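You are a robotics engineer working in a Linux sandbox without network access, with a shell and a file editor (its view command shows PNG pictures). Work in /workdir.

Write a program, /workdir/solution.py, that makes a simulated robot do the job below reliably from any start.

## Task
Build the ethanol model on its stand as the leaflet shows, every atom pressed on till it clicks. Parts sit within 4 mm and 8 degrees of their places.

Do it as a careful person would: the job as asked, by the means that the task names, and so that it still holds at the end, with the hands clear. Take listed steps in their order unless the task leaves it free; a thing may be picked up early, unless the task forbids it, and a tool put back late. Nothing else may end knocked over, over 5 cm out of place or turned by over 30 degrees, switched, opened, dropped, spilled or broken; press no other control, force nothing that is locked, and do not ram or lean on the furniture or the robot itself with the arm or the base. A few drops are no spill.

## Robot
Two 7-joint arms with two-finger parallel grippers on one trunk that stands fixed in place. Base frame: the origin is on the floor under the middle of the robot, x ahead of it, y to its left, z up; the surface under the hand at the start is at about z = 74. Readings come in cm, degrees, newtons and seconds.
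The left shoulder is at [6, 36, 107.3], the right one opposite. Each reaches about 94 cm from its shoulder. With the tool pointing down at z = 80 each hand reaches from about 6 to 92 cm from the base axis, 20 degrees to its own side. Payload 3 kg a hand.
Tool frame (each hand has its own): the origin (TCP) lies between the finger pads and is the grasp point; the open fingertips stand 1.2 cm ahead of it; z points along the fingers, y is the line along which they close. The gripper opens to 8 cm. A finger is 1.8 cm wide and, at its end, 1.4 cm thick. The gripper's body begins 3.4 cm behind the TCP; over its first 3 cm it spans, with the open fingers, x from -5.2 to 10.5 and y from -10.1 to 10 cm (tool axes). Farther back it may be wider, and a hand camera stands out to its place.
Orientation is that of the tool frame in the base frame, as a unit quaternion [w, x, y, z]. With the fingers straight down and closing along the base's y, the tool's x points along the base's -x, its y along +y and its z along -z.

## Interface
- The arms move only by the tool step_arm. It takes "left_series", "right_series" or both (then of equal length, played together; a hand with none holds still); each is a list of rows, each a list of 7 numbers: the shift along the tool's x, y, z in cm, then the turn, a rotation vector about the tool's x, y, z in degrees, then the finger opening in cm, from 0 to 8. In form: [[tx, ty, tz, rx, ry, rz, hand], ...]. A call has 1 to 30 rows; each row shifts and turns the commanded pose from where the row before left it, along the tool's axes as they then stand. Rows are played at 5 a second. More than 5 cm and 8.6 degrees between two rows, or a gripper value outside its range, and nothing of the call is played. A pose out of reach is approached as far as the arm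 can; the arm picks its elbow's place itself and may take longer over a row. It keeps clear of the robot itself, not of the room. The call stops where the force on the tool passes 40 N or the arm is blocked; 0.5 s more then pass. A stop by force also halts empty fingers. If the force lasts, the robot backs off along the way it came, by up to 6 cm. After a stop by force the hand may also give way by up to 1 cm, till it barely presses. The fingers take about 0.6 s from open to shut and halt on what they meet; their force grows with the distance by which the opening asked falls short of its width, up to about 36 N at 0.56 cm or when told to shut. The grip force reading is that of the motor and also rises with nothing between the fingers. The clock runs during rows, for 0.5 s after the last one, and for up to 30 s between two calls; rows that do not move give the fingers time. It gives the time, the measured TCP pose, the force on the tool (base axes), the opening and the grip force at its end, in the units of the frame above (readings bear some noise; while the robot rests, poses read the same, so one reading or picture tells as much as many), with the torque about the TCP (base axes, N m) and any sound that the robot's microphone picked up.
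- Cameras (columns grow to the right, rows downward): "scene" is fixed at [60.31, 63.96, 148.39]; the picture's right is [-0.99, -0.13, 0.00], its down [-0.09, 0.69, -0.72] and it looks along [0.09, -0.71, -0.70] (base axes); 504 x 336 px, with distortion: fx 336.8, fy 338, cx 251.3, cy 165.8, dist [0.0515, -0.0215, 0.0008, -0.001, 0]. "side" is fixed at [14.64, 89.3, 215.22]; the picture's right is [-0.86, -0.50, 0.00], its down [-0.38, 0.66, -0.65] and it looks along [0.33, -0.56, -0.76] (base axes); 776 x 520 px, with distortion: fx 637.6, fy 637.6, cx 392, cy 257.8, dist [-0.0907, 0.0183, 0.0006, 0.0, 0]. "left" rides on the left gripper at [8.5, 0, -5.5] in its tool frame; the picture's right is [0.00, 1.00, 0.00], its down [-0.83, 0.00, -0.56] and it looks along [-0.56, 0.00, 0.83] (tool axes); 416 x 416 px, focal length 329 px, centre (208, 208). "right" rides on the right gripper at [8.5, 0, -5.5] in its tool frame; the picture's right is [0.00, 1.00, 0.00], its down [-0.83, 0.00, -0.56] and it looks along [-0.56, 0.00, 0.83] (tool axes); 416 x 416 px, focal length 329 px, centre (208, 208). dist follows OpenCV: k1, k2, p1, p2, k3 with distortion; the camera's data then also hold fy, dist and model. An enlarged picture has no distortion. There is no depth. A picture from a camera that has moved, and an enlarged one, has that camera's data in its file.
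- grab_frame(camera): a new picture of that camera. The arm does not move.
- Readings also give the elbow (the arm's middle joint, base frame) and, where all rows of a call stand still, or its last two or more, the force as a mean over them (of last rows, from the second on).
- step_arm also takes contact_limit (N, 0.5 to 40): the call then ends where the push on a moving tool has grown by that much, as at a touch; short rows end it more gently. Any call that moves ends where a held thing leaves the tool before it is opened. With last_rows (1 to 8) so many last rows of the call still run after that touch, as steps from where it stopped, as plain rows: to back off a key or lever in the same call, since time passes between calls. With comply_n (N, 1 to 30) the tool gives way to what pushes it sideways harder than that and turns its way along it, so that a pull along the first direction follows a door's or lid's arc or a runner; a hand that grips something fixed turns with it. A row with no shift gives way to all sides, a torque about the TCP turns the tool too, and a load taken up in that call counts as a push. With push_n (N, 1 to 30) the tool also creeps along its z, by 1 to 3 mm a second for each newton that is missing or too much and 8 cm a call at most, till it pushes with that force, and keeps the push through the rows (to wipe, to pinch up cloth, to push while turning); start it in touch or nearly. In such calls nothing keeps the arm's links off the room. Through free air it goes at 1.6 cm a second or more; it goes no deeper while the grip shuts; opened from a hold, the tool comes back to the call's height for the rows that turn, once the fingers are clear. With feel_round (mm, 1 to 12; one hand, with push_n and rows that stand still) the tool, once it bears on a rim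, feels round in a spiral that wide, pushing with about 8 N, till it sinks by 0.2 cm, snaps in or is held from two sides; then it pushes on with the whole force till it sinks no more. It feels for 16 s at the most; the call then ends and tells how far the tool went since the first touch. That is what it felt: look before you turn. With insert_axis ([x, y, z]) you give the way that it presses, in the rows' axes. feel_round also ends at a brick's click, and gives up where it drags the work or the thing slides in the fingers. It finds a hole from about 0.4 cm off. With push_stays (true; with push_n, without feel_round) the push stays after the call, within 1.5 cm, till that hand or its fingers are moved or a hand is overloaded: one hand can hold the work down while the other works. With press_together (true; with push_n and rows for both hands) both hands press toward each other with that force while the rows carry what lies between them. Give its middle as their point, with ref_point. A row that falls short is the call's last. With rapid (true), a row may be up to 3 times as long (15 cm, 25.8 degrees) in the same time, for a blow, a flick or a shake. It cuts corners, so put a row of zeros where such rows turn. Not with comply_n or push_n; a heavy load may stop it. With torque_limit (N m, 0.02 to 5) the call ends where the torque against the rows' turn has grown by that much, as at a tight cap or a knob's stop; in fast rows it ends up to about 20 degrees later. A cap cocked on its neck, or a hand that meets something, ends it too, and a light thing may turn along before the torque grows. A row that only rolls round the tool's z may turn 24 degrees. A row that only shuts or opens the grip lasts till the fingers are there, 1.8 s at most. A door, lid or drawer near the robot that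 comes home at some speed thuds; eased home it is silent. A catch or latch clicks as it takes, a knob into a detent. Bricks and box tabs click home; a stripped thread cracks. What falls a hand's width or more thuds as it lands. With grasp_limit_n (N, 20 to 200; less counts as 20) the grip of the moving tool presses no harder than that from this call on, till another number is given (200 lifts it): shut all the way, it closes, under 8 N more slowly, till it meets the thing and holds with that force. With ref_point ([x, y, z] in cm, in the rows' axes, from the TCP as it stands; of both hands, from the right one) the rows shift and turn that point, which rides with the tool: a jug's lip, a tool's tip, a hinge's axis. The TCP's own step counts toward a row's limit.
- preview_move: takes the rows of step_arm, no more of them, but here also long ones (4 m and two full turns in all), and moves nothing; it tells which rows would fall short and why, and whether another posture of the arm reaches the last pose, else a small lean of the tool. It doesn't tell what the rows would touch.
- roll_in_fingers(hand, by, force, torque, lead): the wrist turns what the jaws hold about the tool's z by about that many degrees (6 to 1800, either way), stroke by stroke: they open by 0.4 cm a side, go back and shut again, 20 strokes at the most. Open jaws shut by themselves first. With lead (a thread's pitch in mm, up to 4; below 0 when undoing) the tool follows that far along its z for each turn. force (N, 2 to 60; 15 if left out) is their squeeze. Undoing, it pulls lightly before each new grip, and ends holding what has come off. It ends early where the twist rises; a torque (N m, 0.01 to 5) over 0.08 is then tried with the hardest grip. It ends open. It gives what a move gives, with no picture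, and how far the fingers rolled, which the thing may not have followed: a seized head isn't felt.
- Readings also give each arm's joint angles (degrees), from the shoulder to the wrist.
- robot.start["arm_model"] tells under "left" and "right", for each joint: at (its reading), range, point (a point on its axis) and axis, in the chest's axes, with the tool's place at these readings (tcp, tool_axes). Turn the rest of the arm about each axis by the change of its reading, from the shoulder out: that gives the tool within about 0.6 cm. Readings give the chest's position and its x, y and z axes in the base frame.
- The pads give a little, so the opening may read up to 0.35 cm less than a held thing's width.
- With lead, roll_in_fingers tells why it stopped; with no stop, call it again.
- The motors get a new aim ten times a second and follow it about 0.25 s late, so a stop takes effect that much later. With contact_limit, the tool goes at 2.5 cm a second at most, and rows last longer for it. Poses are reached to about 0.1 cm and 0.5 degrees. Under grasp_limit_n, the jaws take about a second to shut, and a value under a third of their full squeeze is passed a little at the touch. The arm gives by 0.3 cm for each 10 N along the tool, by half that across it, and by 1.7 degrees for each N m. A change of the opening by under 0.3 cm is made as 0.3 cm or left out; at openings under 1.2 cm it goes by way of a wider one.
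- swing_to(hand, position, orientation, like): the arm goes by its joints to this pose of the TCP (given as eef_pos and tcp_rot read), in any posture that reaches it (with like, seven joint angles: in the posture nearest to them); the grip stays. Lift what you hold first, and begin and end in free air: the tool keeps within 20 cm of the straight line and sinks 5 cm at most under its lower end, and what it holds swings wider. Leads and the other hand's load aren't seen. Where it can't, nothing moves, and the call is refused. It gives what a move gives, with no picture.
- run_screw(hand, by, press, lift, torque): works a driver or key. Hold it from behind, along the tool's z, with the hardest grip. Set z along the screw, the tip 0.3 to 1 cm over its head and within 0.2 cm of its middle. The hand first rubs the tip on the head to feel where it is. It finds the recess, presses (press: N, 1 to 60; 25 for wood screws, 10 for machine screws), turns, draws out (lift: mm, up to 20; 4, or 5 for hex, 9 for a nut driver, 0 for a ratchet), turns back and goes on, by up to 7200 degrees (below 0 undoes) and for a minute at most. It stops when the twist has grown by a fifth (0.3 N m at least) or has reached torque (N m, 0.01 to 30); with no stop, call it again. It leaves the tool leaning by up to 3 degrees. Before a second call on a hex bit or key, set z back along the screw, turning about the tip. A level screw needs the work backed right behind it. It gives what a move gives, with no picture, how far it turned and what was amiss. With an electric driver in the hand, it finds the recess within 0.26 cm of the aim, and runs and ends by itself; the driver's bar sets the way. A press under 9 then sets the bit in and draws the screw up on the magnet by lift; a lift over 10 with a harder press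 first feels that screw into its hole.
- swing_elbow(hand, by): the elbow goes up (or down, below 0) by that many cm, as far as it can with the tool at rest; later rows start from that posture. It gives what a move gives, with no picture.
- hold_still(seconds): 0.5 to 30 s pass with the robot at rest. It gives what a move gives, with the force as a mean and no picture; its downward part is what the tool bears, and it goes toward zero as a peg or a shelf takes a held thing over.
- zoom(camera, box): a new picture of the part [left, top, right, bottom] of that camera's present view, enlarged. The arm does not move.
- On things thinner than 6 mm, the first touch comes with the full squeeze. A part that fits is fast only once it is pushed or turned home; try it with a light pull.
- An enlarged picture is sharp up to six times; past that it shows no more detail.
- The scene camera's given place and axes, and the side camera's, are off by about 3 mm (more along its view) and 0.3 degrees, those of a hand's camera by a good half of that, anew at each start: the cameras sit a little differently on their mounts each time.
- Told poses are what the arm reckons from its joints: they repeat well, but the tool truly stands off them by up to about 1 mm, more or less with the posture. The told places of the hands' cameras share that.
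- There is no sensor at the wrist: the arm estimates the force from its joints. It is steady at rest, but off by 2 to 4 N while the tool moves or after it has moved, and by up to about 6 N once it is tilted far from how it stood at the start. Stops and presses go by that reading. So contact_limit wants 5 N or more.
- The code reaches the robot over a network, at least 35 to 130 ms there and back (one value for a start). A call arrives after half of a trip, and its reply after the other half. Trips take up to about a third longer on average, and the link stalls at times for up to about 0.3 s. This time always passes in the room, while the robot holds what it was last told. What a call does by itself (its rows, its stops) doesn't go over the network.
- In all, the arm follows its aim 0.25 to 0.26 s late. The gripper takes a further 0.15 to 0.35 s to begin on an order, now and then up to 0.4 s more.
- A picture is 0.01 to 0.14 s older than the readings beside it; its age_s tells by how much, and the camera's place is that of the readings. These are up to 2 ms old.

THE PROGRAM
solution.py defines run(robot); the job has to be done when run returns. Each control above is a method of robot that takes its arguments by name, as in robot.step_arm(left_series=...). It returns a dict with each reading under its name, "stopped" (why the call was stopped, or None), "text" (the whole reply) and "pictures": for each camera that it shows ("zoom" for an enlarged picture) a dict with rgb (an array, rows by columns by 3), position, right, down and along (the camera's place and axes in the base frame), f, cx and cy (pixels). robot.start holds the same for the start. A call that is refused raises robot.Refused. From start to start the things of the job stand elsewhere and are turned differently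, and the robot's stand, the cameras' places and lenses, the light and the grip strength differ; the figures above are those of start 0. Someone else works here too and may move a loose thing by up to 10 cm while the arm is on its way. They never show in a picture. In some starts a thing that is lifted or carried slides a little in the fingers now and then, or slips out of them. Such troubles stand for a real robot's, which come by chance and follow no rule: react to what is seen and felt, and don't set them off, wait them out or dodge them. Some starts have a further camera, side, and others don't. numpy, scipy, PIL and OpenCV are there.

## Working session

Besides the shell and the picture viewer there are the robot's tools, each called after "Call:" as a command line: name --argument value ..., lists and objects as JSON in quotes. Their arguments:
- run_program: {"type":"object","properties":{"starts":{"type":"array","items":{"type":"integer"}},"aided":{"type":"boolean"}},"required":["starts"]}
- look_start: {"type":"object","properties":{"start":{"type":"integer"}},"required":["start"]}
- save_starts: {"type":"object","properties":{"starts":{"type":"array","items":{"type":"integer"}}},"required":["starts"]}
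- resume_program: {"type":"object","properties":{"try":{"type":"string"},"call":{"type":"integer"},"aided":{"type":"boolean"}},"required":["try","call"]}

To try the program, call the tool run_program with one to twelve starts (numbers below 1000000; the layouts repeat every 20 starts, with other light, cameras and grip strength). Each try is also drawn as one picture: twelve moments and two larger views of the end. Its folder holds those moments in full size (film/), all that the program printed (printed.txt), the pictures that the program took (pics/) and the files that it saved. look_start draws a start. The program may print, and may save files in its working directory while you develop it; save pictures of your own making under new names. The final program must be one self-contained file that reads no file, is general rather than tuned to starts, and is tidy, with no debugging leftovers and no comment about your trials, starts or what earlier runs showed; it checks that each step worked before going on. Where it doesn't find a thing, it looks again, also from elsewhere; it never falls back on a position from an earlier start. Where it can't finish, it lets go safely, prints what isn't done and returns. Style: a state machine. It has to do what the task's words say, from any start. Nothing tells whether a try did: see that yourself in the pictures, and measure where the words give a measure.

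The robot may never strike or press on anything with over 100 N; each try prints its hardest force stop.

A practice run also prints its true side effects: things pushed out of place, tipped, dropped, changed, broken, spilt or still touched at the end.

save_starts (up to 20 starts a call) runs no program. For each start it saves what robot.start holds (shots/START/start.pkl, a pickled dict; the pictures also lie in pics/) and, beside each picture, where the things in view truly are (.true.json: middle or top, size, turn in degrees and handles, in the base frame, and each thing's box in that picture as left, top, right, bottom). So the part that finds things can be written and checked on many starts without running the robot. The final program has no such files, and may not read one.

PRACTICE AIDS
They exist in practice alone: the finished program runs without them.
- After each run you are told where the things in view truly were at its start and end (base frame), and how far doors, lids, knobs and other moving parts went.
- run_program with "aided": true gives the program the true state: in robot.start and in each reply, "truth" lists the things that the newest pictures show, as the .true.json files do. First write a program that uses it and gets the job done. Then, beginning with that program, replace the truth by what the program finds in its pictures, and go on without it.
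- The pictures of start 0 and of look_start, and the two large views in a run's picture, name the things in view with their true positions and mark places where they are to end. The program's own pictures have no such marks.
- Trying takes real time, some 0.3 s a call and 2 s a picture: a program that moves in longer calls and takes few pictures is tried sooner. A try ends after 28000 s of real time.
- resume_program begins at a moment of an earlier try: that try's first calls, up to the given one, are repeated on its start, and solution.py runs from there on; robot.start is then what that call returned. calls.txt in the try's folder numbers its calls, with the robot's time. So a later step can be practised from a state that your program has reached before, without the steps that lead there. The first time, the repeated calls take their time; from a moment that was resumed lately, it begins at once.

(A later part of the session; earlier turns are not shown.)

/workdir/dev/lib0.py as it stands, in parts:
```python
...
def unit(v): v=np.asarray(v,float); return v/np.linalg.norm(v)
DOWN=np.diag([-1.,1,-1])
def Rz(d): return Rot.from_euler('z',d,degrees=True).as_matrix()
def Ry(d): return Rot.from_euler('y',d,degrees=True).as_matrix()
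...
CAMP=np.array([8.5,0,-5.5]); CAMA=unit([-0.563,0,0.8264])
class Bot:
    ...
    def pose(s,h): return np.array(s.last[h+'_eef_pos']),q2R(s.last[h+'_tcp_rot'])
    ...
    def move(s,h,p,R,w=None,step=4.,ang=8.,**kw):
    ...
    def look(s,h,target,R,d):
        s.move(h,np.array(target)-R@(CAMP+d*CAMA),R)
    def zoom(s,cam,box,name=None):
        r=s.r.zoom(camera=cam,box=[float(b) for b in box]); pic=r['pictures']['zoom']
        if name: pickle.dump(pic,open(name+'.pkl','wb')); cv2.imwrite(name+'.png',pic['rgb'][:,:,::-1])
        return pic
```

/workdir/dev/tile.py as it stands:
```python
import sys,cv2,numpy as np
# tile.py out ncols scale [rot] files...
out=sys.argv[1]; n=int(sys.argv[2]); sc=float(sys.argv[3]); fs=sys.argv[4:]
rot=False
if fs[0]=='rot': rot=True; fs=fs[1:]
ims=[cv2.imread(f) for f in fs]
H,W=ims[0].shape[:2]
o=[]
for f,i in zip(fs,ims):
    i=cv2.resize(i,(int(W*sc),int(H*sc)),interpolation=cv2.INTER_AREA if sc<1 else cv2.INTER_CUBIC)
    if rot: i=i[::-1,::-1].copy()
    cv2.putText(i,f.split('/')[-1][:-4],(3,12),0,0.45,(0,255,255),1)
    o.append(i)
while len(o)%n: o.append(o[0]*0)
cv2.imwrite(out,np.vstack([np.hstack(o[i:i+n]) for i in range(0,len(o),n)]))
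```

View /workdir/dev/t.png

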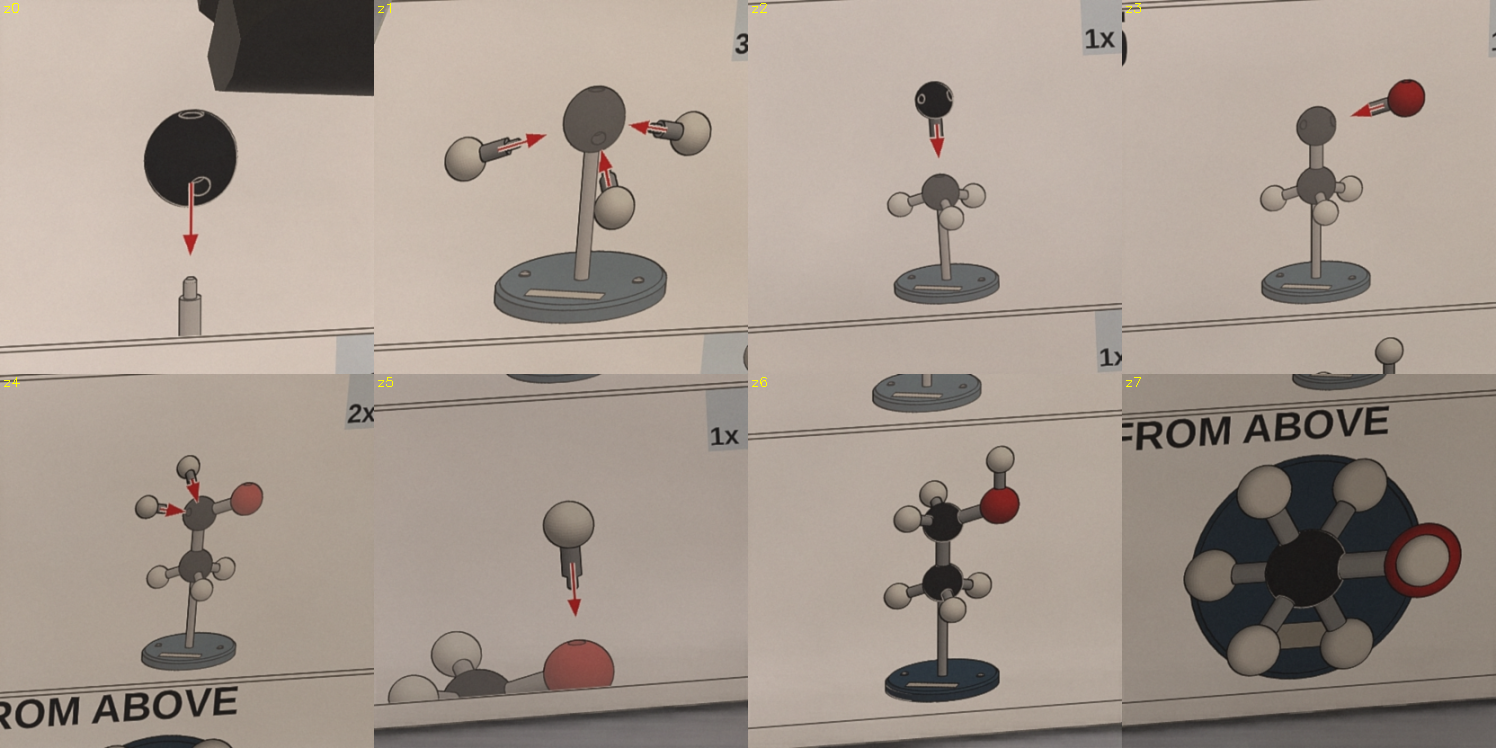

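View /workdir/dev/t2.png

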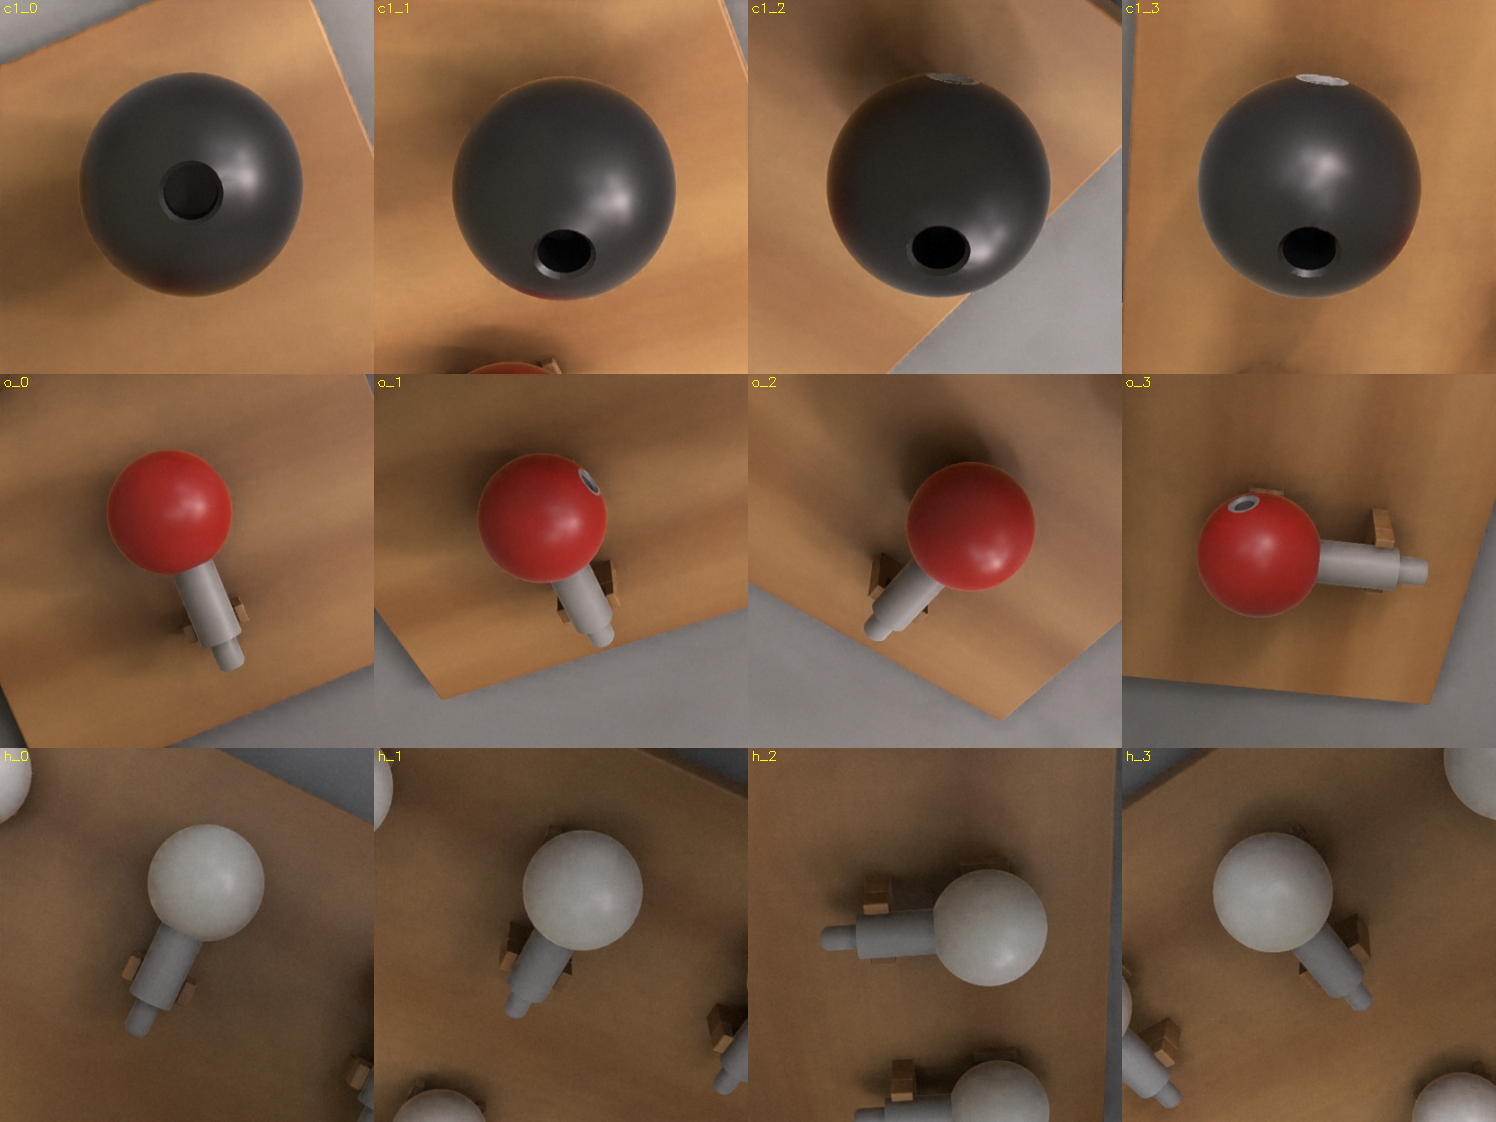

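View /workdir/runs/003_start1/film.png

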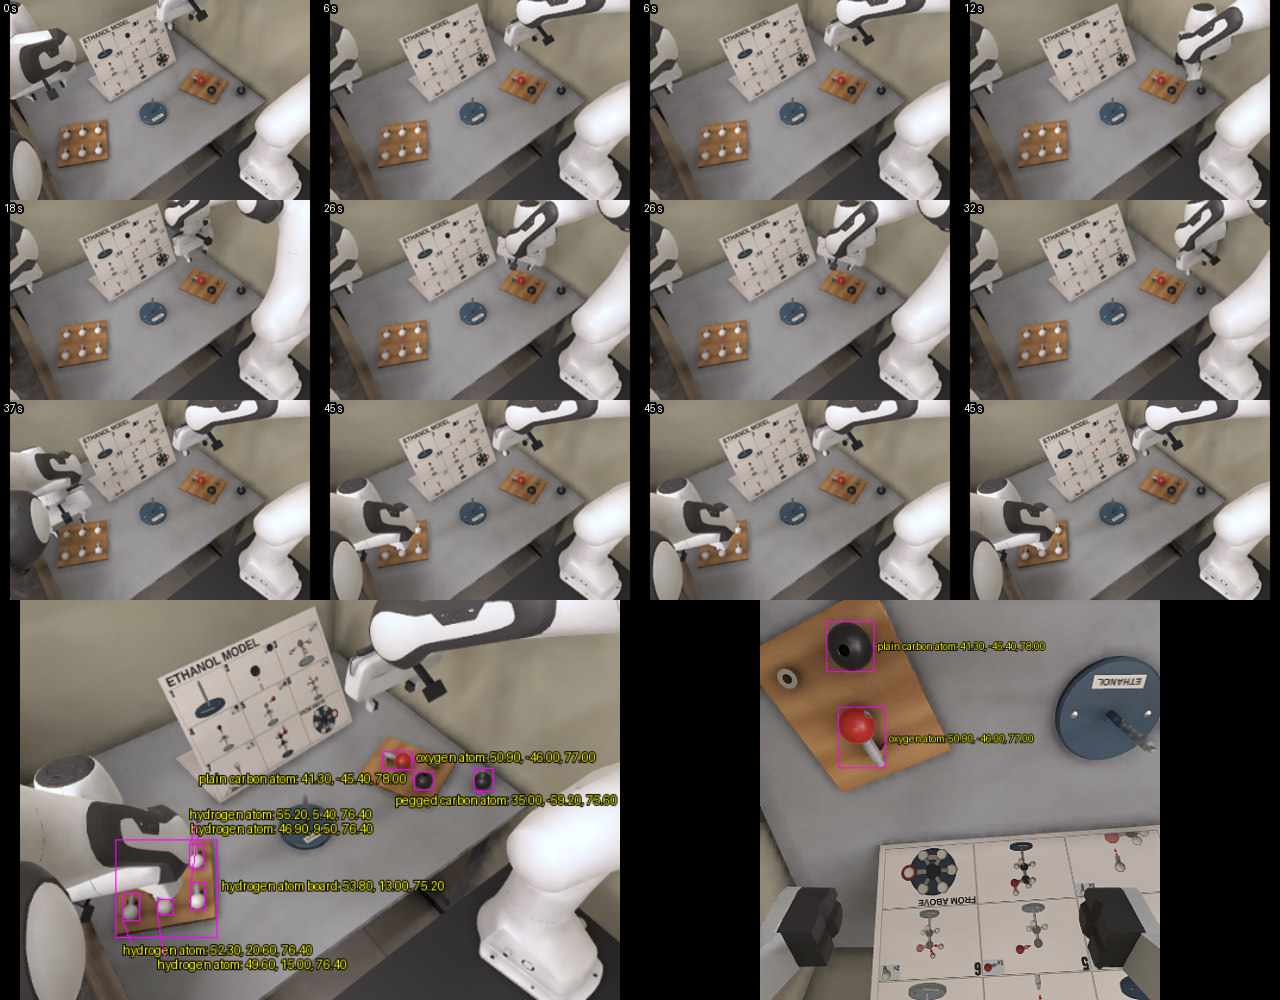

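```bash
cd /workdir && cat dev/lib0.py > solution.py; cat >> solution.py <<'EOF'
def run(robot):
    b=Bot(robot)
    out={}
    b.move('left',[42,17,122],DOWN@Ry(22))
    b.move('right',[42,-28,122],DOWN@Ry(22))
    out['state']={k:v for k,v in b.last.items() if k!='pictures'}
    for h in ('left','right'):
        out[h]=robot.grab_frame(camera=h)['pictures'][h]
    out['scene']=robot.grab_frame(camera='scene')['pictures']['scene']
    pickle.dump(out,open('survey.pkl','wb'))
EOF
```

```text
(no output)
```

Call:
run_program --starts '[0,14]' --aided true

```text
start 0: the program ran to its end; ended at 4 s after 5 calls; force stops 0; side effects: none; picture: runs/004_start0/film.png
truly, at the start (base frame, cm): plain carbon atom middle [74.6, -28.4, 78.0], turned -125.0 degrees; pegged carbon atom middle [83.0, -14.0, 75.6], turned -19.0 degrees; oxygen atom middle [79.2, -36.8, 77.0], turned -125.0 degrees; hydrogen atom middle [72.4, 30.1, 76.4], turned -115.0 degrees; hydrogen atom middle [69.8, 24.5, 76.4], turned -115.0 degrees; hydrogen atom middle [67.1, 18.9, 76.4], turned -115.0 degrees; hydrogen atom middle [80.7, 26.2, 76.4], turned -115.0 degrees; hydrogen atom middle [78.1, 20.6, 76.4], turned -115.0 degrees; hydrogen atom middle [75.5, 15.0, 76.4], turned -115.0 degrees; safety spectacles middle [60.3, 55.9, 92.4], turned -100.0 degrees; 20 g calibration weight middle [78.0, 50.0, 91.6], turned -90.0 degrees; weight tray middle [78.0, 52.0, 90.7], turned -90.0 degrees; 50 g calibration weight middle [78.0, 53.2, 92.0], turned -90.0 degrees; hydrogen atom board middle [74.0, 22.5, 75.2], turned -115.0 degrees; 100 g calibration weight middle [78.0, 57.2, 92.3], turned -90.0 degrees; large atom board middle [76.6, -35.0, 75.5], turned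 -125.0 degrees
truly, at the end (base frame, cm): plain carbon atom middle [74.6, -28.4, 78.0], turned -125.0 degrees; pegged carbon atom middle [83.0, -14.0, 75.6], turned -19.0 degrees; oxygen atom middle [79.2, -36.8, 77.0], turned -125.0 degrees; hydrogen atom middle [72.4, 30.1, 76.4], turned -115.0 degrees; hydrogen atom middle [69.8, 24.5, 76.4], turned -115.0 degrees; hydrogen atom middle [67.1, 18.9, 76.4], turned -115.0 degrees; hydrogen atom middle [80.7, 26.2, 76.4], turned -115.0 degrees; hydrogen atom middle [78.1, 20.6, 76.4], turned -115.0 degrees; hydrogen atom middle [75.5, 15.0, 76.4], turned -115.0 degrees
left err [ 0.01 -0.01 -0.01] 0.41 [11.7, -14.3, 10.0, 109.9, 10.2, 104.5, 21.8] [0.2, 0.8, -0.8]
right err [-0.02  0.01 -0.01] 0.41 [7.4, -19.7, 2.3, 115.0, 4.3, 106.0, 10.0] [1.1, -1.1, -1.2]

start 14: the program ran to its end; ended at 4 s after 5 calls; force stops 0; side effects: none; picture: runs/004_start14/film.png
truly, at the start (base frame, cm): plain carbon atom middle [33.3, -24.8, 78.0], turned -116.0 degrees; pegged carbon atom middle [22.8, -39.6, 75.6], turned -116.0 degrees; oxygen atom middle [39.3, -32.3, 77.0], turned -116.0 degrees; hydrogen atom middle [49.2, 19.0, 76.4], turned -124.0 degrees; hydrogen atom middle [45.8, 13.8, 76.4], turned -124.0 degrees; hydrogen atom middle [42.3, 8.7, 76.4], turned -124.0 degrees; hydrogen atom middle [56.9, 13.9, 76.4], turned -124.0 degrees; hydrogen atom middle [53.4, 8.7, 76.4], turned -124.0 degrees; hydrogen atom middle [50.0, 3.6, 76.4], turned -124.0 degrees; lab balance side door middle [73.5, 34.8, 109.2], slid to 0.0 (shut 0.0, open 10.8); lab balance tare button middle [61.7, 39.0, 96.1], slid to -0.0 (shut 0.0, open 0.2); 20 g calibration weight middle [48.0, 40.0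, 91.6], turned -90.0 degrees; weight tray middle [48.0, 42.0, 90.7], turned -90.0 degrees; 50 g calibration weight middle [48.0, 43.2, 92.0], turned -90.0 degrees; lab balance middle [71.0, 45.0, 105.5], turned -90.0 degrees; 100 g calibration weight middle [48.0, 47.2, 92.3], turned -90.0 degrees
truly, at the end (base frame, cm): plain carbon atom middle [33.3, -24.8, 78.0], turned -116.0 degrees; pegged carbon atom middle [22.8, -39.6, 75.6], turned -116.0 degrees; oxygen atom middle [39.3, -32.3, 77.0], turned -116.0 degrees; hydrogen atom middle [49.2, 19.0, 76.4], turned -124.0 degrees; hydrogen atom middle [45.8, 13.8, 76.4], turned -124.0 degrees; hydrogen atom middle [42.3, 8.7, 76.4], turned -124.0 degrees; hydrogen atom middle [56.9, 13.9, 76.4], turned -124.0 degrees; hydrogen atom middle [53.4, 8.7, 76.4], turned -124.0 degrees; hydrogen atom middle [50.0, 3.6, 76.4], turned -124.0 degrees; lab balance side door middle [73.5, 34.8, 109.2], slid to 0.0 (shut 0.0, open 10.8); 20 g calibration weight middle [48.0, 40.0, 91.6], turned -90.0 degrees; lab balance tare button middle [61.7, 39.0, 96.1], slid to -0.0 (shut 0.0, open 0.2); 50 g calibration weight middle [48.0, 43.2, 92.0], turned -90.0 degrees; weight tray middle [48.0, 42.0, 90.7], turned -90.0 degrees; 100 g calibration weight middle [48.0, 47.2, 92.3], turned -90.0 degrees; safety spectacles middle [30.3, 45.9, 92.4], turned -100.0 degrees
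truly, parts that move: lab balance side door slides from 0 (shut) to 108 (open) mm: 0 at the start, 0 to 0 on the way, 0 at the end; lab balance tare button slides from 0 (shut) to 2 (open) mm: -0 at the start, -0 to -0 on the way, -0 at the end
left err [ 0.05 -0.01 -0.04] 0.19 [14.2, -14.1, 7.7, 109.8, 10.0, 104.5, 21.9] [-0.8, 0.8, -1.2]
right err [0.02 0.07 0.02] 0.25 [6.7, -19.5, 2.8, 114.8, 4.7, 106.2, 9.6] [-0.8, 0.2, -0.4]
```

```bash
cd /workdir && ls runs/004_start0/pics; python dev/tile.py dev/t.png 4 0.9 runs/004_start{0,14}/pics/00[34]_*.png
```

```text
000_left.json
000_left.png
000_right.json
000_right.png
000_scene.json
000_scene.png
000_side.json
000_side.png
003_left.json
003_left.png
004_right.json
004_right.png
005_scene.json
005_scene.png
```

View /workdir/dev/t.png

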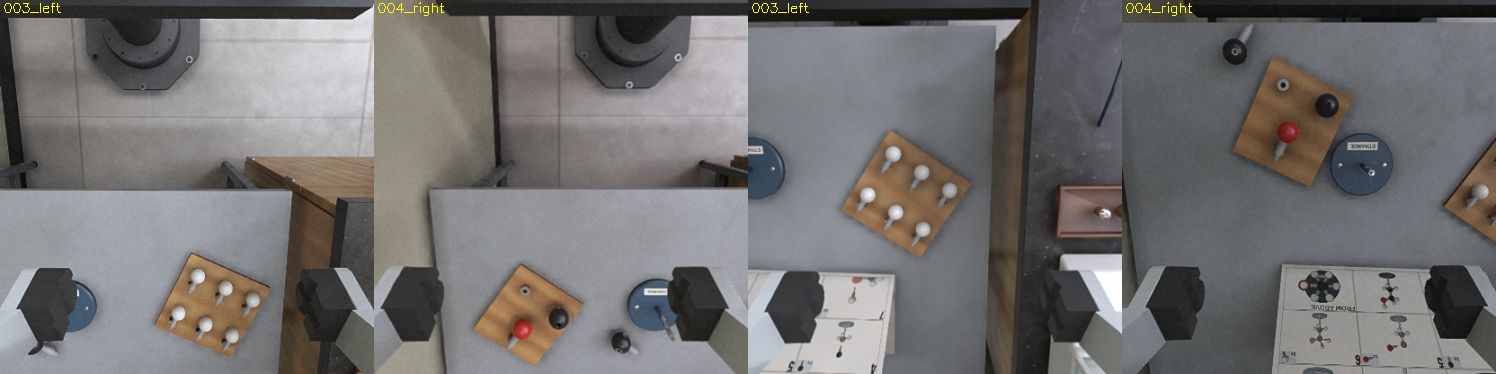

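```bash
cd /workdir && cat >> dev/lib0.py <<'EOF'
def proj(pic,P):
    d=np.array(P)-pic['position']; z=d@pic['along']
    return np.stack([pic['cx']+pic['f']*(d@pic['right'])/z, pic['cy']+pic['f']*(d@pic['down'])/z],-1),z
def ray(pic,u,v):
    return unit(pic['along']+pic['right']*(u-pic['cx'])/pic['f']+pic['down']*(v-pic['cy'])/pic['f'])
def onz(pic,u,v,z):
    d=ray(pic,u,v); return pic['position']+d*(z-pic['position'][2])/d[2]
def zat(b,h,P,size,name):
    p,R=b.pose(h)
    pic=dict(position=p+R@CAMP,along=R@CAMA,right=R[:,1],down=R@np.cross(CAMA,[0,1,0]),f=328.8,cx=208,cy=208)
    uv,z=proj(pic,P); s=max(35,size/2/z*328.8)
    uv=np.clip(uv,s,416-s)
    pic=b.zoom(h,[uv[0]-s,uv[1]-s,uv[0]+s,uv[1]+s])
    pic['tcp']=b.pose(h); pic['joints']=b.last[h+'_joint angles']
    if name: pickle.dump(pic,open(name+'.pkl','wb')); cv2.imwrite(name+'.png',pic['rgb'][:,:,::-1])
    return pic
EOF
cat dev/lib0.py > solution.py; cat >> solution.py <<'EOF'
def run(robot):
    b=Bot(robot)
    b.move('left',[42,25,115],DOWN@Ry(22))
    b.move('right',[42,-28,122],DOWN@Ry(22))
    pic=robot.grab_frame(camera='right')['pictures']['right']
    im=pic['rgb'].astype(float); m=(im[...,2]>1.5*im[...,0]+5).astype(np.uint8)
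    m=cv2.morphologyEx(m,cv2.MORPH_CLOSE,np.ones((9,9)))
    n,l,st,c=cv2.connectedComponentsWithStats(m); k=1+np.argmax(st[1:,4])
    S=onz(pic,st[k,0]+st[k,2]/2,st[k,1]+st[k,3]/2,75.2); print(S)
    views=((0,34),(0,0),(0,-30),(70,-20),(-50,0))
    for j,(yaw,t) in enumerate(views):
        b.look('right',S+[0,0,8],Rz(yaw)@DOWN@Ry(t),24)
        zat(b,'right',S+[0,0,4],20,f's_{j}')
        zat(b,'right',S+[0,0,10],6,f'p_{j}')
    T={t['name']:np.array(t['centre']) for t in robot.start['truth']}
    for nm,P in (('c2',T['pegged carbon atom']),('o',T['oxygen atom']),('c1',T['plain carbon atom'])):
        for j,(yaw,t) in enumerate(((0,34),(0,0),(70,0),(-60,0))):
            b.look('right',P,Rz(yaw)@DOWN@Ry(t),25)
            zat(b,'right',P,7 if nm=='c1' else 13,f'{nm}_{j}')
    b.look('right',[42,-28,90],DOWN,25)
    b.move('right',*b.pose('right'),w=2.8)
    b.move('right',*b.pose('right'),w=2.8)
    b.zoom('right',[108,216,308,416],'f0')
    p,R=b.pose('right')
    b.move('left',[48,0,108],Rz(-90)@DOWN@Ry(-40))
    zat(b,'left',p,10,'f1'); zat(b,'left',p+[0,0,8],40,'f2')
    zat(b,'right',b.pose('left')[0],10,'f3')
EOF
```

```text
(no output)
```

Call:
run_program --starts '[2]' --aided true

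```text
start 2: the program ran to its end; ended at 57 s after 50 calls; force stops 0; side effects: none; picture: runs/005_start2/film.png
truly, at the start (base frame, cm): plain carbon atom middle [35.9, -29.5, 78.0], turned -86.0 degrees; pegged carbon atom middle [60.9, -22.4, 75.6], turned 93.0 degrees; oxygen atom middle [44.9, -33.0, 77.0], turned -85.0 degrees; hydrogen atom middle [42.2, 26.1, 76.4], turned -80.0 degrees; hydrogen atom middle [43.3, 20.0, 76.4], turned -80.0 degrees; hydrogen atom middle [44.4, 13.8, 76.4], turned -80.0 degrees; hydrogen atom middle [51.3, 27.7, 76.4], turned -80.0 degrees; hydrogen atom middle [52.4, 21.5, 76.4], turned -80.0 degrees; hydrogen atom middle [53.5, 15.4, 76.4], turned -80.0 degrees; lab balance side door middle [83.5, 44.9, 109.2], slid to 0.0 (shut 0.0, open 10.8); lab balance tare button middle [71.6, 49.0, 96.1], slid to -0.0 (shut 0.0, open 0.2); large atom board middle [41.7, -33.2, 75.5], turned -86.0 degrees; 20 g calibration weight middle [58.0, 50.0, 91.6], turned -90.0 degrees; hydrogen atom board middle [47.9, 20.8, 75.2], turned -80.0 degrees; weight tray middle [58.0, 52.0, 90.7], turned -90.0 degrees; 50 g calibration weight middle [58.0, 53.2, 92.0], turned -90.0 degrees
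truly, at the end (base frame, cm): plain carbon atom middle [35.9, -29.5, 78.0], turned -86.0 degrees; pegged carbon atom middle [60.9, -22.4, 75.6], turned 93.0 degrees; oxygen atom middle [44.9, -33.0, 77.0], turned -85.0 degrees; hydrogen atom middle [42.2, 26.1, 76.4], turned -80.0 degrees; hydrogen atom middle [43.3, 20.0, 76.4], turned -80.0 degrees; hydrogen atom middle [44.4, 13.8, 76.4], turned -80.0 degrees; hydrogen atom middle [51.3, 27.7, 76.4], turned -80.0 degrees; hydrogen atom middle [52.4, 21.5, 76.4], turned -80.0 degrees; hydrogen atom middle [53.5, 15.4, 76.4], turned -80.0 degrees; large atom board middle [41.7, -33.2, 75.5], turned -86.0 degrees; hydrogen atom board middle [47.9, 20.8, 75.2], turned -80.0 degrees; leaflet middle [82.7, 4.6, 87.3], turned -74.0 degrees
truly, parts that move: lab balance side door slides from 0 (shut) to 108 (open) mm: 0 at the start, 0 to 0 on the way, 0 at the end; lab balance tare button slides from 0 (shut) to 2 (open) mm: -0 at the start, -0 to -0 on the way, -0 at the end
left err [ 0.03 -0.07  0.02] 0.24 [11.9, -18.7, 1.9, 124.4, 5.6, 95.5, 13.0] [0.7, 0.5, 1.5]
right err [-0.04 -0.02 -0.02] 0.47 [7.1, -19.9, 2.5, 115.3, 4.5, 105.8, 9.5] [-0.2, 1.8, 0.9]
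[54.23950736 -7.888645   75.2       ]
right err [-0.17 -0.03 -0.14] 0.55 [15.8, 33.2, 10.2, 84.0, 8.4, 94.5, 24.3] [-1.0, 1.9, 2.4]
right err [-0.02 -0.03  0.03] 0.43 [21.1, 1.7, 11.9, 131.8, -0.2, 46.5, 33.5] [-0.5, 0.1, 1.4]
right err [ 0.03 -0.01 -0.01] 0.35 [15.4, -4.7, 19.8, 151.9, -65.7, 16.9, 96.5] [0.5, 0.9, 2.1]
right err [ 0.03 -0.07 -0.04] 0.21 [55.0, -3.5, -33.6, 146.0, 30.5, 26.7, -74.8] [-1.5, 0.2, 0.7]
right err [-0.06  0.07 -0.  ] 0.26 [62.4, 8.4, -27.4, 124.1, 5.1, 48.8, 81.9] [0.0, -0.5, 0.6]
right err [ 0.01 -0.04 -0.08] 0.37 [26.2, 43.4, -21.2, 78.6, 17.8, 95.0, 1.6] [0.0, 1.5, 1.0]
right err [ 0.11  0.09 -0.01] 0.16 [41.8, 9.6, -26.0, 134.7, 7.0, 36.8, 10.6] [-0.3, 0.7, 1.9]
right err [0.02 0.02 0.09] 0.12 [30.7, 12.8, -21.6, 129.7, 7.3, 38.7, -66.2] [-0.1, 0.5, 1.4]
right err [-0.02  0.02 -0.06] 0.3 [54.1, 17.4, -34.6, 126.0, 14.8, 40.6, 69.5] [-0.8, 1.2, 0.9]
right err [-0.02 -0.13 -0.09] 0.51 [37.3, 14.2, -35.4, 124.2, 8.9, 78.6, -4.3] [-0.5, 0.8, -0.1]
right err [-0.    0.12  0.02] 0.53 [31.3, -24.4, -30.4, 166.4, -21.2, 36.6, 20.3] [0.5, 1.5, 0.7]
STOP stopped in row 3 (right hand): the arm was blocked (forearm on something outside); the commanded pose is now the measured one
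right err [-3.21  4.45 -0.08] 59.9 [28.1, -22.8, -28.3, 165.7, -18.9, 36.1, 7.1] [-0.8, 0.8, 1.1]
right err [ 0.07  0.01 -0.03] 0.36 [21.9, -15.2, -10.5, 160.7, -5.2, 34.4, 76.3] [-0.6, 1.1, 1.6]
right err [-0.1  -0.02  0.02] 0.62 [29.4, -2.7, -21.0, 141.3, 4.0, 74.8, 5.9] [-0.3, 0.7, 0.5]
right err [0.07 0.04 0.02] 0.43 [-38.5, -85.7, 70.2, 173.7, 69.7, 87.7, -32.4] [-1.2, -0.1, -0.1]
right err [-0.03 -0.05 -0.05] 0.33 [-52.4, -69.3, 67.8, 169.8, 64.5, 73.8, -112.5] [0.0, 0.7, 1.0]
right err [ 0.06  0.02 -0.01] 0.28 [-40.3, -82.2, 73.7, 166.4, 72.2, 86.0, 32.8] [0.3, -0.4, 1.7]
right err [-0.   -0.08  0.02] 0.43 [-47.0, -70.1, 51.3, 155.6, 47.8, 86.2, -28.4] [-2.1, 1.3, -1.2]
right err [-0.01  0.01 -0.01] 0.0 [-47.0, -70.1, 51.3, 155.6, 47.8, 86.2, -28.3] [-2.2, 1.4, -0.9]
right err [0. 0. 0.] 0.0 [-47.0, -70.1, 51.3, 155.6, 47.8, 86.2, -28.4] [-2.3, 1.3, -1.0]
left err [ 0.05 -0.02  0.01] 0.31 [38.7, -7.0, -3.9, 132.7, 52.0, 41.5, -91.9] [-1.6, -0.1, 1.7]
```

```bash
cd /workdir && python dev/tile.py dev/t.png 4 0.9 runs/005_start2/{s_0,s_1,s_2,p_0,p_2,p_3,c2_0,c2_1,c2_2,c2_3,f0,f1}.png
```

```text
(no output)
```

View /workdir/dev/t.png

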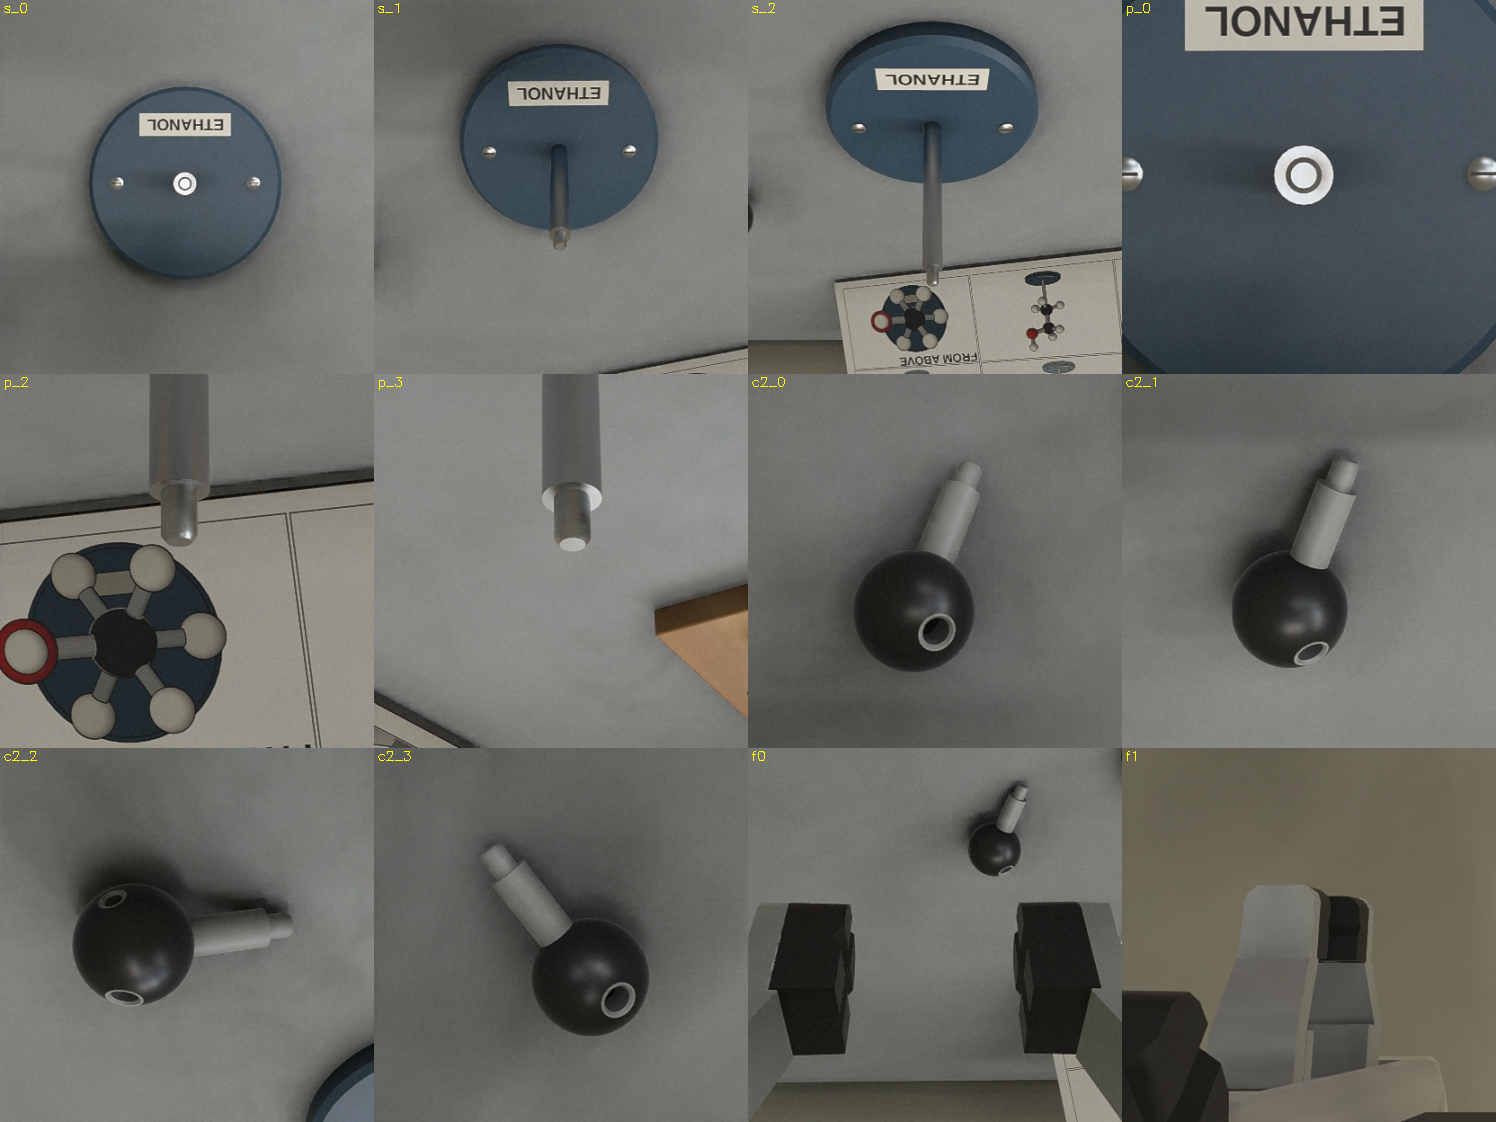

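```bash
cd /workdir
cat > dev/geo.py <<'EOF'
import sys; sys.path.insert(0,'dev')
from lib0 import *
from scipy.optimize import least_squares
from scipy.ndimage import map_coordinates
D='runs/005_start2/'
def load(n): return pickle.load(open(D+n+'.pkl','rb'))
def tri(obs):
    A=np.zeros((3,3));b=np.zeros(3)
    for pic,(u,v) in obs:
        d=ray(pic,u,v);M=np.eye(3)-np.outer(d,d);A+=M;b+=M@pic['position']
    return np.linalg.solve(A,b)
if __name__=='__main__':
    s0,s1,s2,p0,p2,p3=[load(n) for n in 's_0 s_1 s_2 p_0 p_2 p_3'.split()]
    k=1/0.9
    print('tip',tri([(p0,((1303.5-1122)*k,175*k)),(p2,(180*k,(541-374)*k)),(p3,((572.5-374)*k,(544.5-374)*k))]))
    print('shoulder',tri([(p0,((1303.5-1122)*k,175*k)),(p2,(179.5*k,(490-374)*k)),(p3,((572-374)*k,(497-374)*k))]))
    print('screw',tri([(s0,(117*k,183*k)),(s1,((489-374)*k,152*k)),(s2,((858-748)*k,128*k))]),tri([(s0,(253*k,182.5*k)),(s1,((629-374)*k,151*k)),(s2,((1006-748)*k,128*k))]))
    print('label',tri([(s0,(139*k,113*k)),(s1,((508-374)*k,81*k)),(s2,((874-748)*k,69*k))]),tri([(s0,(231*k,135.5*k)),(s1,((608.5-374)*k,105*k)),(s2,((986-748)*k,89.5*k))]))
    print(onz(s0,89*k,183*k,75),onz(s0,282*k,183*k,75))
    print(p0['position'],p0['f'],p2['f'],p2['position'])
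EOF
python dev/geo.py; python dev/tile.py dev/t.png 3 1.0 runs/005_start2/{f2,f3,o_3}.png
```

```text
tip [54.04313449 -7.93871038 84.92193889]
shoulder [54.04447844 -7.94769896 84.01800571]
screw [ 54.02667487 -12.15342979  75.33705493] [53.99876836 -3.83452091 75.34984213]
label [ 49.76805578 -10.77982611  75.3301778 ] [51.15223575 -5.19634299 75.29340238]
[ 54.03141818 -13.89282311  75.        ] [54.01944318 -2.0334296  75.        ]
[ 53.98  -7.85 107.03] 1516.6 1600.0 [32.63 -7.88 93.59]
```

View /workdir/dev/t.png

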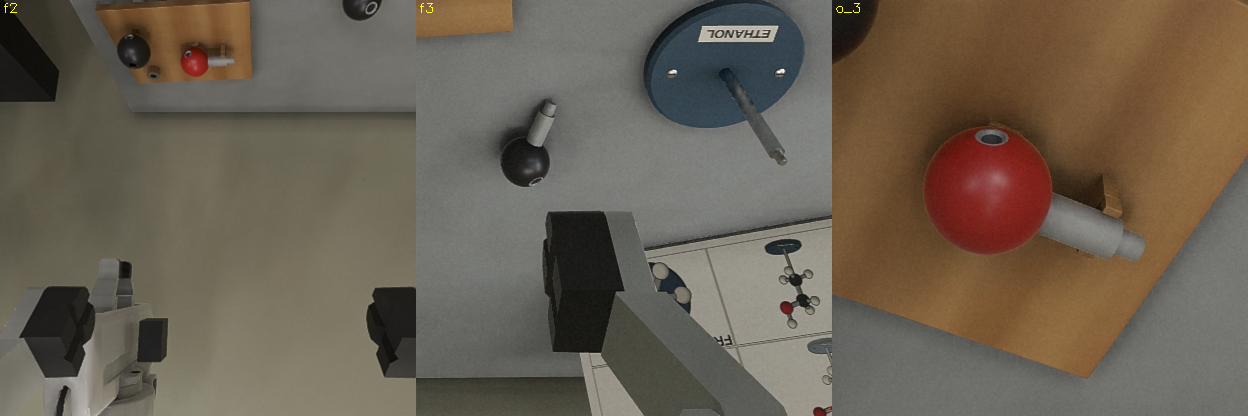

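```bash
cd /workdir && cat > dev/fitgeo.py <<'EOF'
import sys; sys.path.insert(0,'dev')
from lib0 import *
from scipy.optimize import least_squares
from scipy.ndimage import map_coordinates
def circle(c,n,r,k=40):
    n=unit(n); a=unit(np.cross(n,[0.3,0.5,0.81])); b=np.cross(n,a); t=np.arange(k)*2*np.pi/k
    rad=np.outer(np.cos(t),a)+np.outer(np.sin(t),b)
    return c+r*rad, np.cross(n,rad), rad
def sdf(P,g):
    d=np.linalg.norm(P,axis=-1)-g['r']; rho=np.hypot(P[...,0],P[...,1])
    if 'rs' in g:
        d=np.minimum(d,np.maximum(rho-g['rs'],np.maximum(-P[...,2],P[...,2]-g['zs'])))
        d=np.minimum(d,np.maximum(rho-g['rp'],np.maximum(-P[...,2],P[...,2]-g['zt']+g['ch'])))
    return d
def contour(g,c,holes):
    Z=np.array([0,0,1.]); out=[]
    d=np.linalg.norm(c); r=g['r']
    P,T,_=circle(c*r*r/d/d,c,r*np.sqrt(1-r*r/d/d),90); out.append((P,T,np.ones(len(P),bool),0))
    if 'rs' in g:
        for k,(rr,z0,z1) in enumerate(((g['rs'],r,g['zs']-.1),(g['rp'],g['zs']+.1,g['zt']-g['ch']-.05))):
            for s in (-1,1):
                a=np.arctan2(c[1],c[0])+s*np.arccos(rr/np.hypot(c[0],c[1])); n=16 if k==0 else 6
                P=np.c_[np.full(n,rr*np.cos(a)),np.full(n,rr*np.sin(a)),np.linspace(z0,z1,n)]
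                out.append((P,np.tile(Z,(n,1)),np.ones(n,bool),1+k))
        P,T,rad=circle(Z*g['zs'],Z,g['rs'],30); out.append((P,T,np.ones(30,bool),3))
        P,T,rad=circle(Z*g['zt'],Z,g['rp']-g['ch'],24); v=c-P
        out.append((P,T,((v@Z)*np.sum(v*(rad+Z),1)<0),4))
        P,T,rad=circle(Z*(g['zt']-g['ch']),Z,g['rp'],24); v=c-P
        out.append((P,T,(np.sum(v*rad,1)*np.sum(v*(rad+Z),1)<0),4))
    for i,(pol,az,key) in enumerate(holes):
        pol=np.radians(g['pol'] if pol is None else pol); az=np.radians(az)
        n=np.array([np.sin(pol)*np.cos(az),np.sin(pol)*np.sin(az),np.cos(pol)])
        P,T,_=circle(n*g['z'+key],n,g['r'+key],30); out.append((P,T,np.full(30,unit(c-n*r)@n>0.3),5+i))
    P=np.vstack([o[0] for o in out]);T=np.vstack([o[1] for o in out]);ok=np.concatenate([o[2] for o in out]);G=np.concatenate([np.full(len(o[0]),o[3]) for o in out])
    v=c-P; v/=np.linalg.norm(v,axis=1)[:,None]
    s=np.linspace(0.15,7,50)
    ok&=(sdf(P[:,None]+v[:,None]*s[:,None],g).min(1)>-0.02)
    return P,T,ok,G
def meas(pic,P,T,rng):
    uv,z=proj(pic,P); t=proj(pic,P+1e-3*T)[0]-uv; n=np.c_[-t[:,1],t[:,0]]; n/=np.linalg.norm(n,axis=1)[:,None]
    k=int(rng*pic['f']/z.mean())+2; s=np.arange(-k,k+0.1,0.5)
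    if 'sm' not in pic: pic['sm']=cv2.GaussianBlur(pic['rgb'].astype(np.float32),(0,0),1.0)
    q=(uv[:,None]+n[:,None]*s[:,None]-0.5).astype(np.float32)
    pr=cv2.remap(pic['sm'],q[...,0],q[...,1],cv2.INTER_CUBIC,borderMode=cv2.BORDER_REPLICATE)
    gr=np.linalg.norm(pr[:,2:]-pr[:,:-2],axis=2); s=s[1:-1]
    i=np.clip(np.argmax(gr*np.exp(-0.5*(s/k)**2),1),1,len(s)-2); a=np.arange(len(i))
    l,m,r=gr[a,i-1],gr[a,i],gr[a,i+1]; off=s[i]+0.5*np.clip(0.5*(l-r)/np.minimum(l-2*m+r,-1e-6),-1,1)
    return uv+n*off[:,None],n,m
def fit(pics,g,holes,p,R,free,name):
    g=dict(g); ps=[np.array(p,float) for _ in pics]
    for it,rng in enumerate([.5,.4,.3,.2,.15,.1,.08,.05,.05,.04,.04]):
        ms=[]
        for pic,p in zip(pics,ps):
            P,T,ok,G=contour(g,R.T@(pic['position']-p),holes); e,n,m=meas(pic,P@R.T+p,T@R.T,rng); ms.append((ok&(m>2),e,n,G))
        fr=free if it>2 else []
        def res(x,det=False):
            gg=dict(g); 
            for k,d in zip(fr,x[3+3*len(pics):]): gg[k]=g[k]+d
            RR=Rot.from_rotvec(x[:3]).as_matrix()@R; o=[]
            for j,(pic,(ok,e,n,G)) in enumerate(zip(pics,ms)):
                p=ps[j]+x[3+3*j:6+3*j]
                P=contour_fast(gg,RR.T@(pic['position']-p),holes,R.T@(pic['position']-ps[j]))
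                o.append(np.sum((proj(pic,P@RR.T+p)[0]-e)*n,1)[ok])
            if det: return o
            return np.concatenate(o+[x*0.3])
        x=least_squares(res,np.zeros(3+3*len(pics)+len(fr)),loss='cauchy',f_scale=max(0.5,rng*10),max_nfev=8).x
        o=res(x,True)
        R=Rot.from_rotvec(x[:3]).as_matrix()@R
        for j in range(len(pics)): ps[j]=ps[j]+x[3+3*j:6+3*j]
        for k,d in zip(fr,x[3+3*len(pics):]): g[k]+=d
    print(name,{k:round(float(v),3) for k,v in g.items()}); print(np.round(ps,3)); print(np.round(R,3), [round(float(np.median(abs(a))),2) for a in o])
    ims=[]
    for pic,p in zip(pics,ps):
        im=cv2.resize(pic['rgb'][:,:,::-1].copy(),None,fx=2,fy=2,interpolation=cv2.INTER_CUBIC)
        P,T,ok,G=contour(g,R.T@(pic['position']-p),holes)
        for u in proj(pic,P@R.T+p)[0][ok]: cv2.circle(im,(int(u[0]*2*16-8),int(u[1]*2*16-8)),12,(0,255,0),-1,cv2.LINE_AA,4)
        ims.append(im[166:666,166:666] if 'rs' in g else cv2.resize(im,(500,500)))
    return np.hstack(ims)
def contour_fast(g,c,holes,c0):
    global sdf
    old=sdf; sdf=lambda P,g: np.zeros(P.shape[:2])
    P=contour(g,c,holes)[0]; sdf=old; return P
def frame(z,x):
    z=unit(z); x=unit(x-z*(z@x)); return np.c_[x,np.cross(z,x),z]
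def L(d,n): return pickle.load(open(f'runs/{d}/{n}.pkl','rb'))
if __name__=='__main__':
    rows=[]
    pics=[L('003_start1',f'h_{j}') for j in (0,2,3)]
    a=np.radians(-26); z=np.array([np.cos(a),np.sin(a),0])
    rows.append(fit(pics,dict(r=1.4,rs=.5,zs=3.2,rp=.3,zt=4.0,ch=.08),[],np.array([49.6,15,76.4])-1.3*z,frame(z,np.array([0,0,1.])),['rs','zs','rp','zt'],'H'))
    pics=[L('003_start1',f'o_{j}') for j in (0,1,3)]
    a=np.radians(22); z=np.array([np.cos(a),np.sin(a),0])
    rows.append(fit(pics,dict(r=2,rs=.7,zs=4.5,rp=.45,zt=5.4,ch=.1,pol=109.5,zh=1.93,rh=.5),[(None,0,'h')],np.array([50.9,-46,77])-1.7*z,frame(z,np.array([0,1,.3])),['rs','zs','rp','zt','pol','rh','zh'],'O'))
    pics=[L('005_start2',f'c2_{j}') for j in (0,2,3)]
    p=onz(pics[0],(914-748)/.9,(611-374)/.9,76.1); t=onz(pics[0],(968-748)/.9,(468-374)/.9,74.5); h=onz(pics[0],(937-748)/.9,(631-374)/.9,77.8)
    rows.append(fit(pics,dict(r=2.1,rs=.7,zs=4.9,rp=.45,zt=5.8,ch=.1,pol=109.5,zh=2.04,rh=.5,zb=2.0,rb=.62),[(None,0,'b'),(None,120,'h'),(None,240,'h')],p,frame(t-p,h-p),['rs','zs','rp','zt','pol','rh','zh','rb','zb'],'C2'))
    cv2.imwrite('dev/t.png',np.vstack(rows))
EOF
time python dev/fitgeo.py
```

```text
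H {'r': 1.4, 'rs': 0.555, 'zs': 3.137, 'rp': 0.298, 'zt': 4.028, 'ch': 0.08}
[[48.328 15.492 76.437]
 [48.457 15.451 76.382]
 [48.337 15.599 76.366]]
[[-0.302 -0.311  0.901]
 [-0.626 -0.648 -0.434]
 [ 0.719 -0.695  0.001]] [0.13, 0.14, 0.17]
O {'r': 2.0, 'rs': 0.708, 'zs': 4.392, 'rp': 0.448, 'zt': 5.398, 'ch': 0.1, 'pol': 110.962, 'zh': 1.805, 'rh': 0.509}
[[ 49.398 -46.562  76.918]
 [ 49.422 -46.541  76.942]
 [ 49.411 -46.594  76.941]]
[[-0.382 -0.051  0.923]
 [ 0.914  0.124  0.386]
 [-0.134  0.991 -0.001]] [0.24, 0.33, 0.23]
C2 {'r': 2.1, 'rs': 0.716, 'zs': 4.824, 'rp': 0.459, 'zt': 5.828, 'ch': 0.1, 'pol': 109.431, 'zh': 2.048, 'rh': 0.495, 'zb': 2.042, 'rb': 0.658}
[[ 62.658 -23.085  75.5  ]
 [ 62.775 -22.731  75.657]
 [ 62.732 -23.445  75.568]]
[[-0.032  0.436 -0.899]
 [ 0.541  0.764  0.351]
 [ 0.84  -0.475 -0.26 ]] [0.18, 0.3, 0.16]
real	0m8.501s
user	0m13.448s
sys	0m0.068s
```

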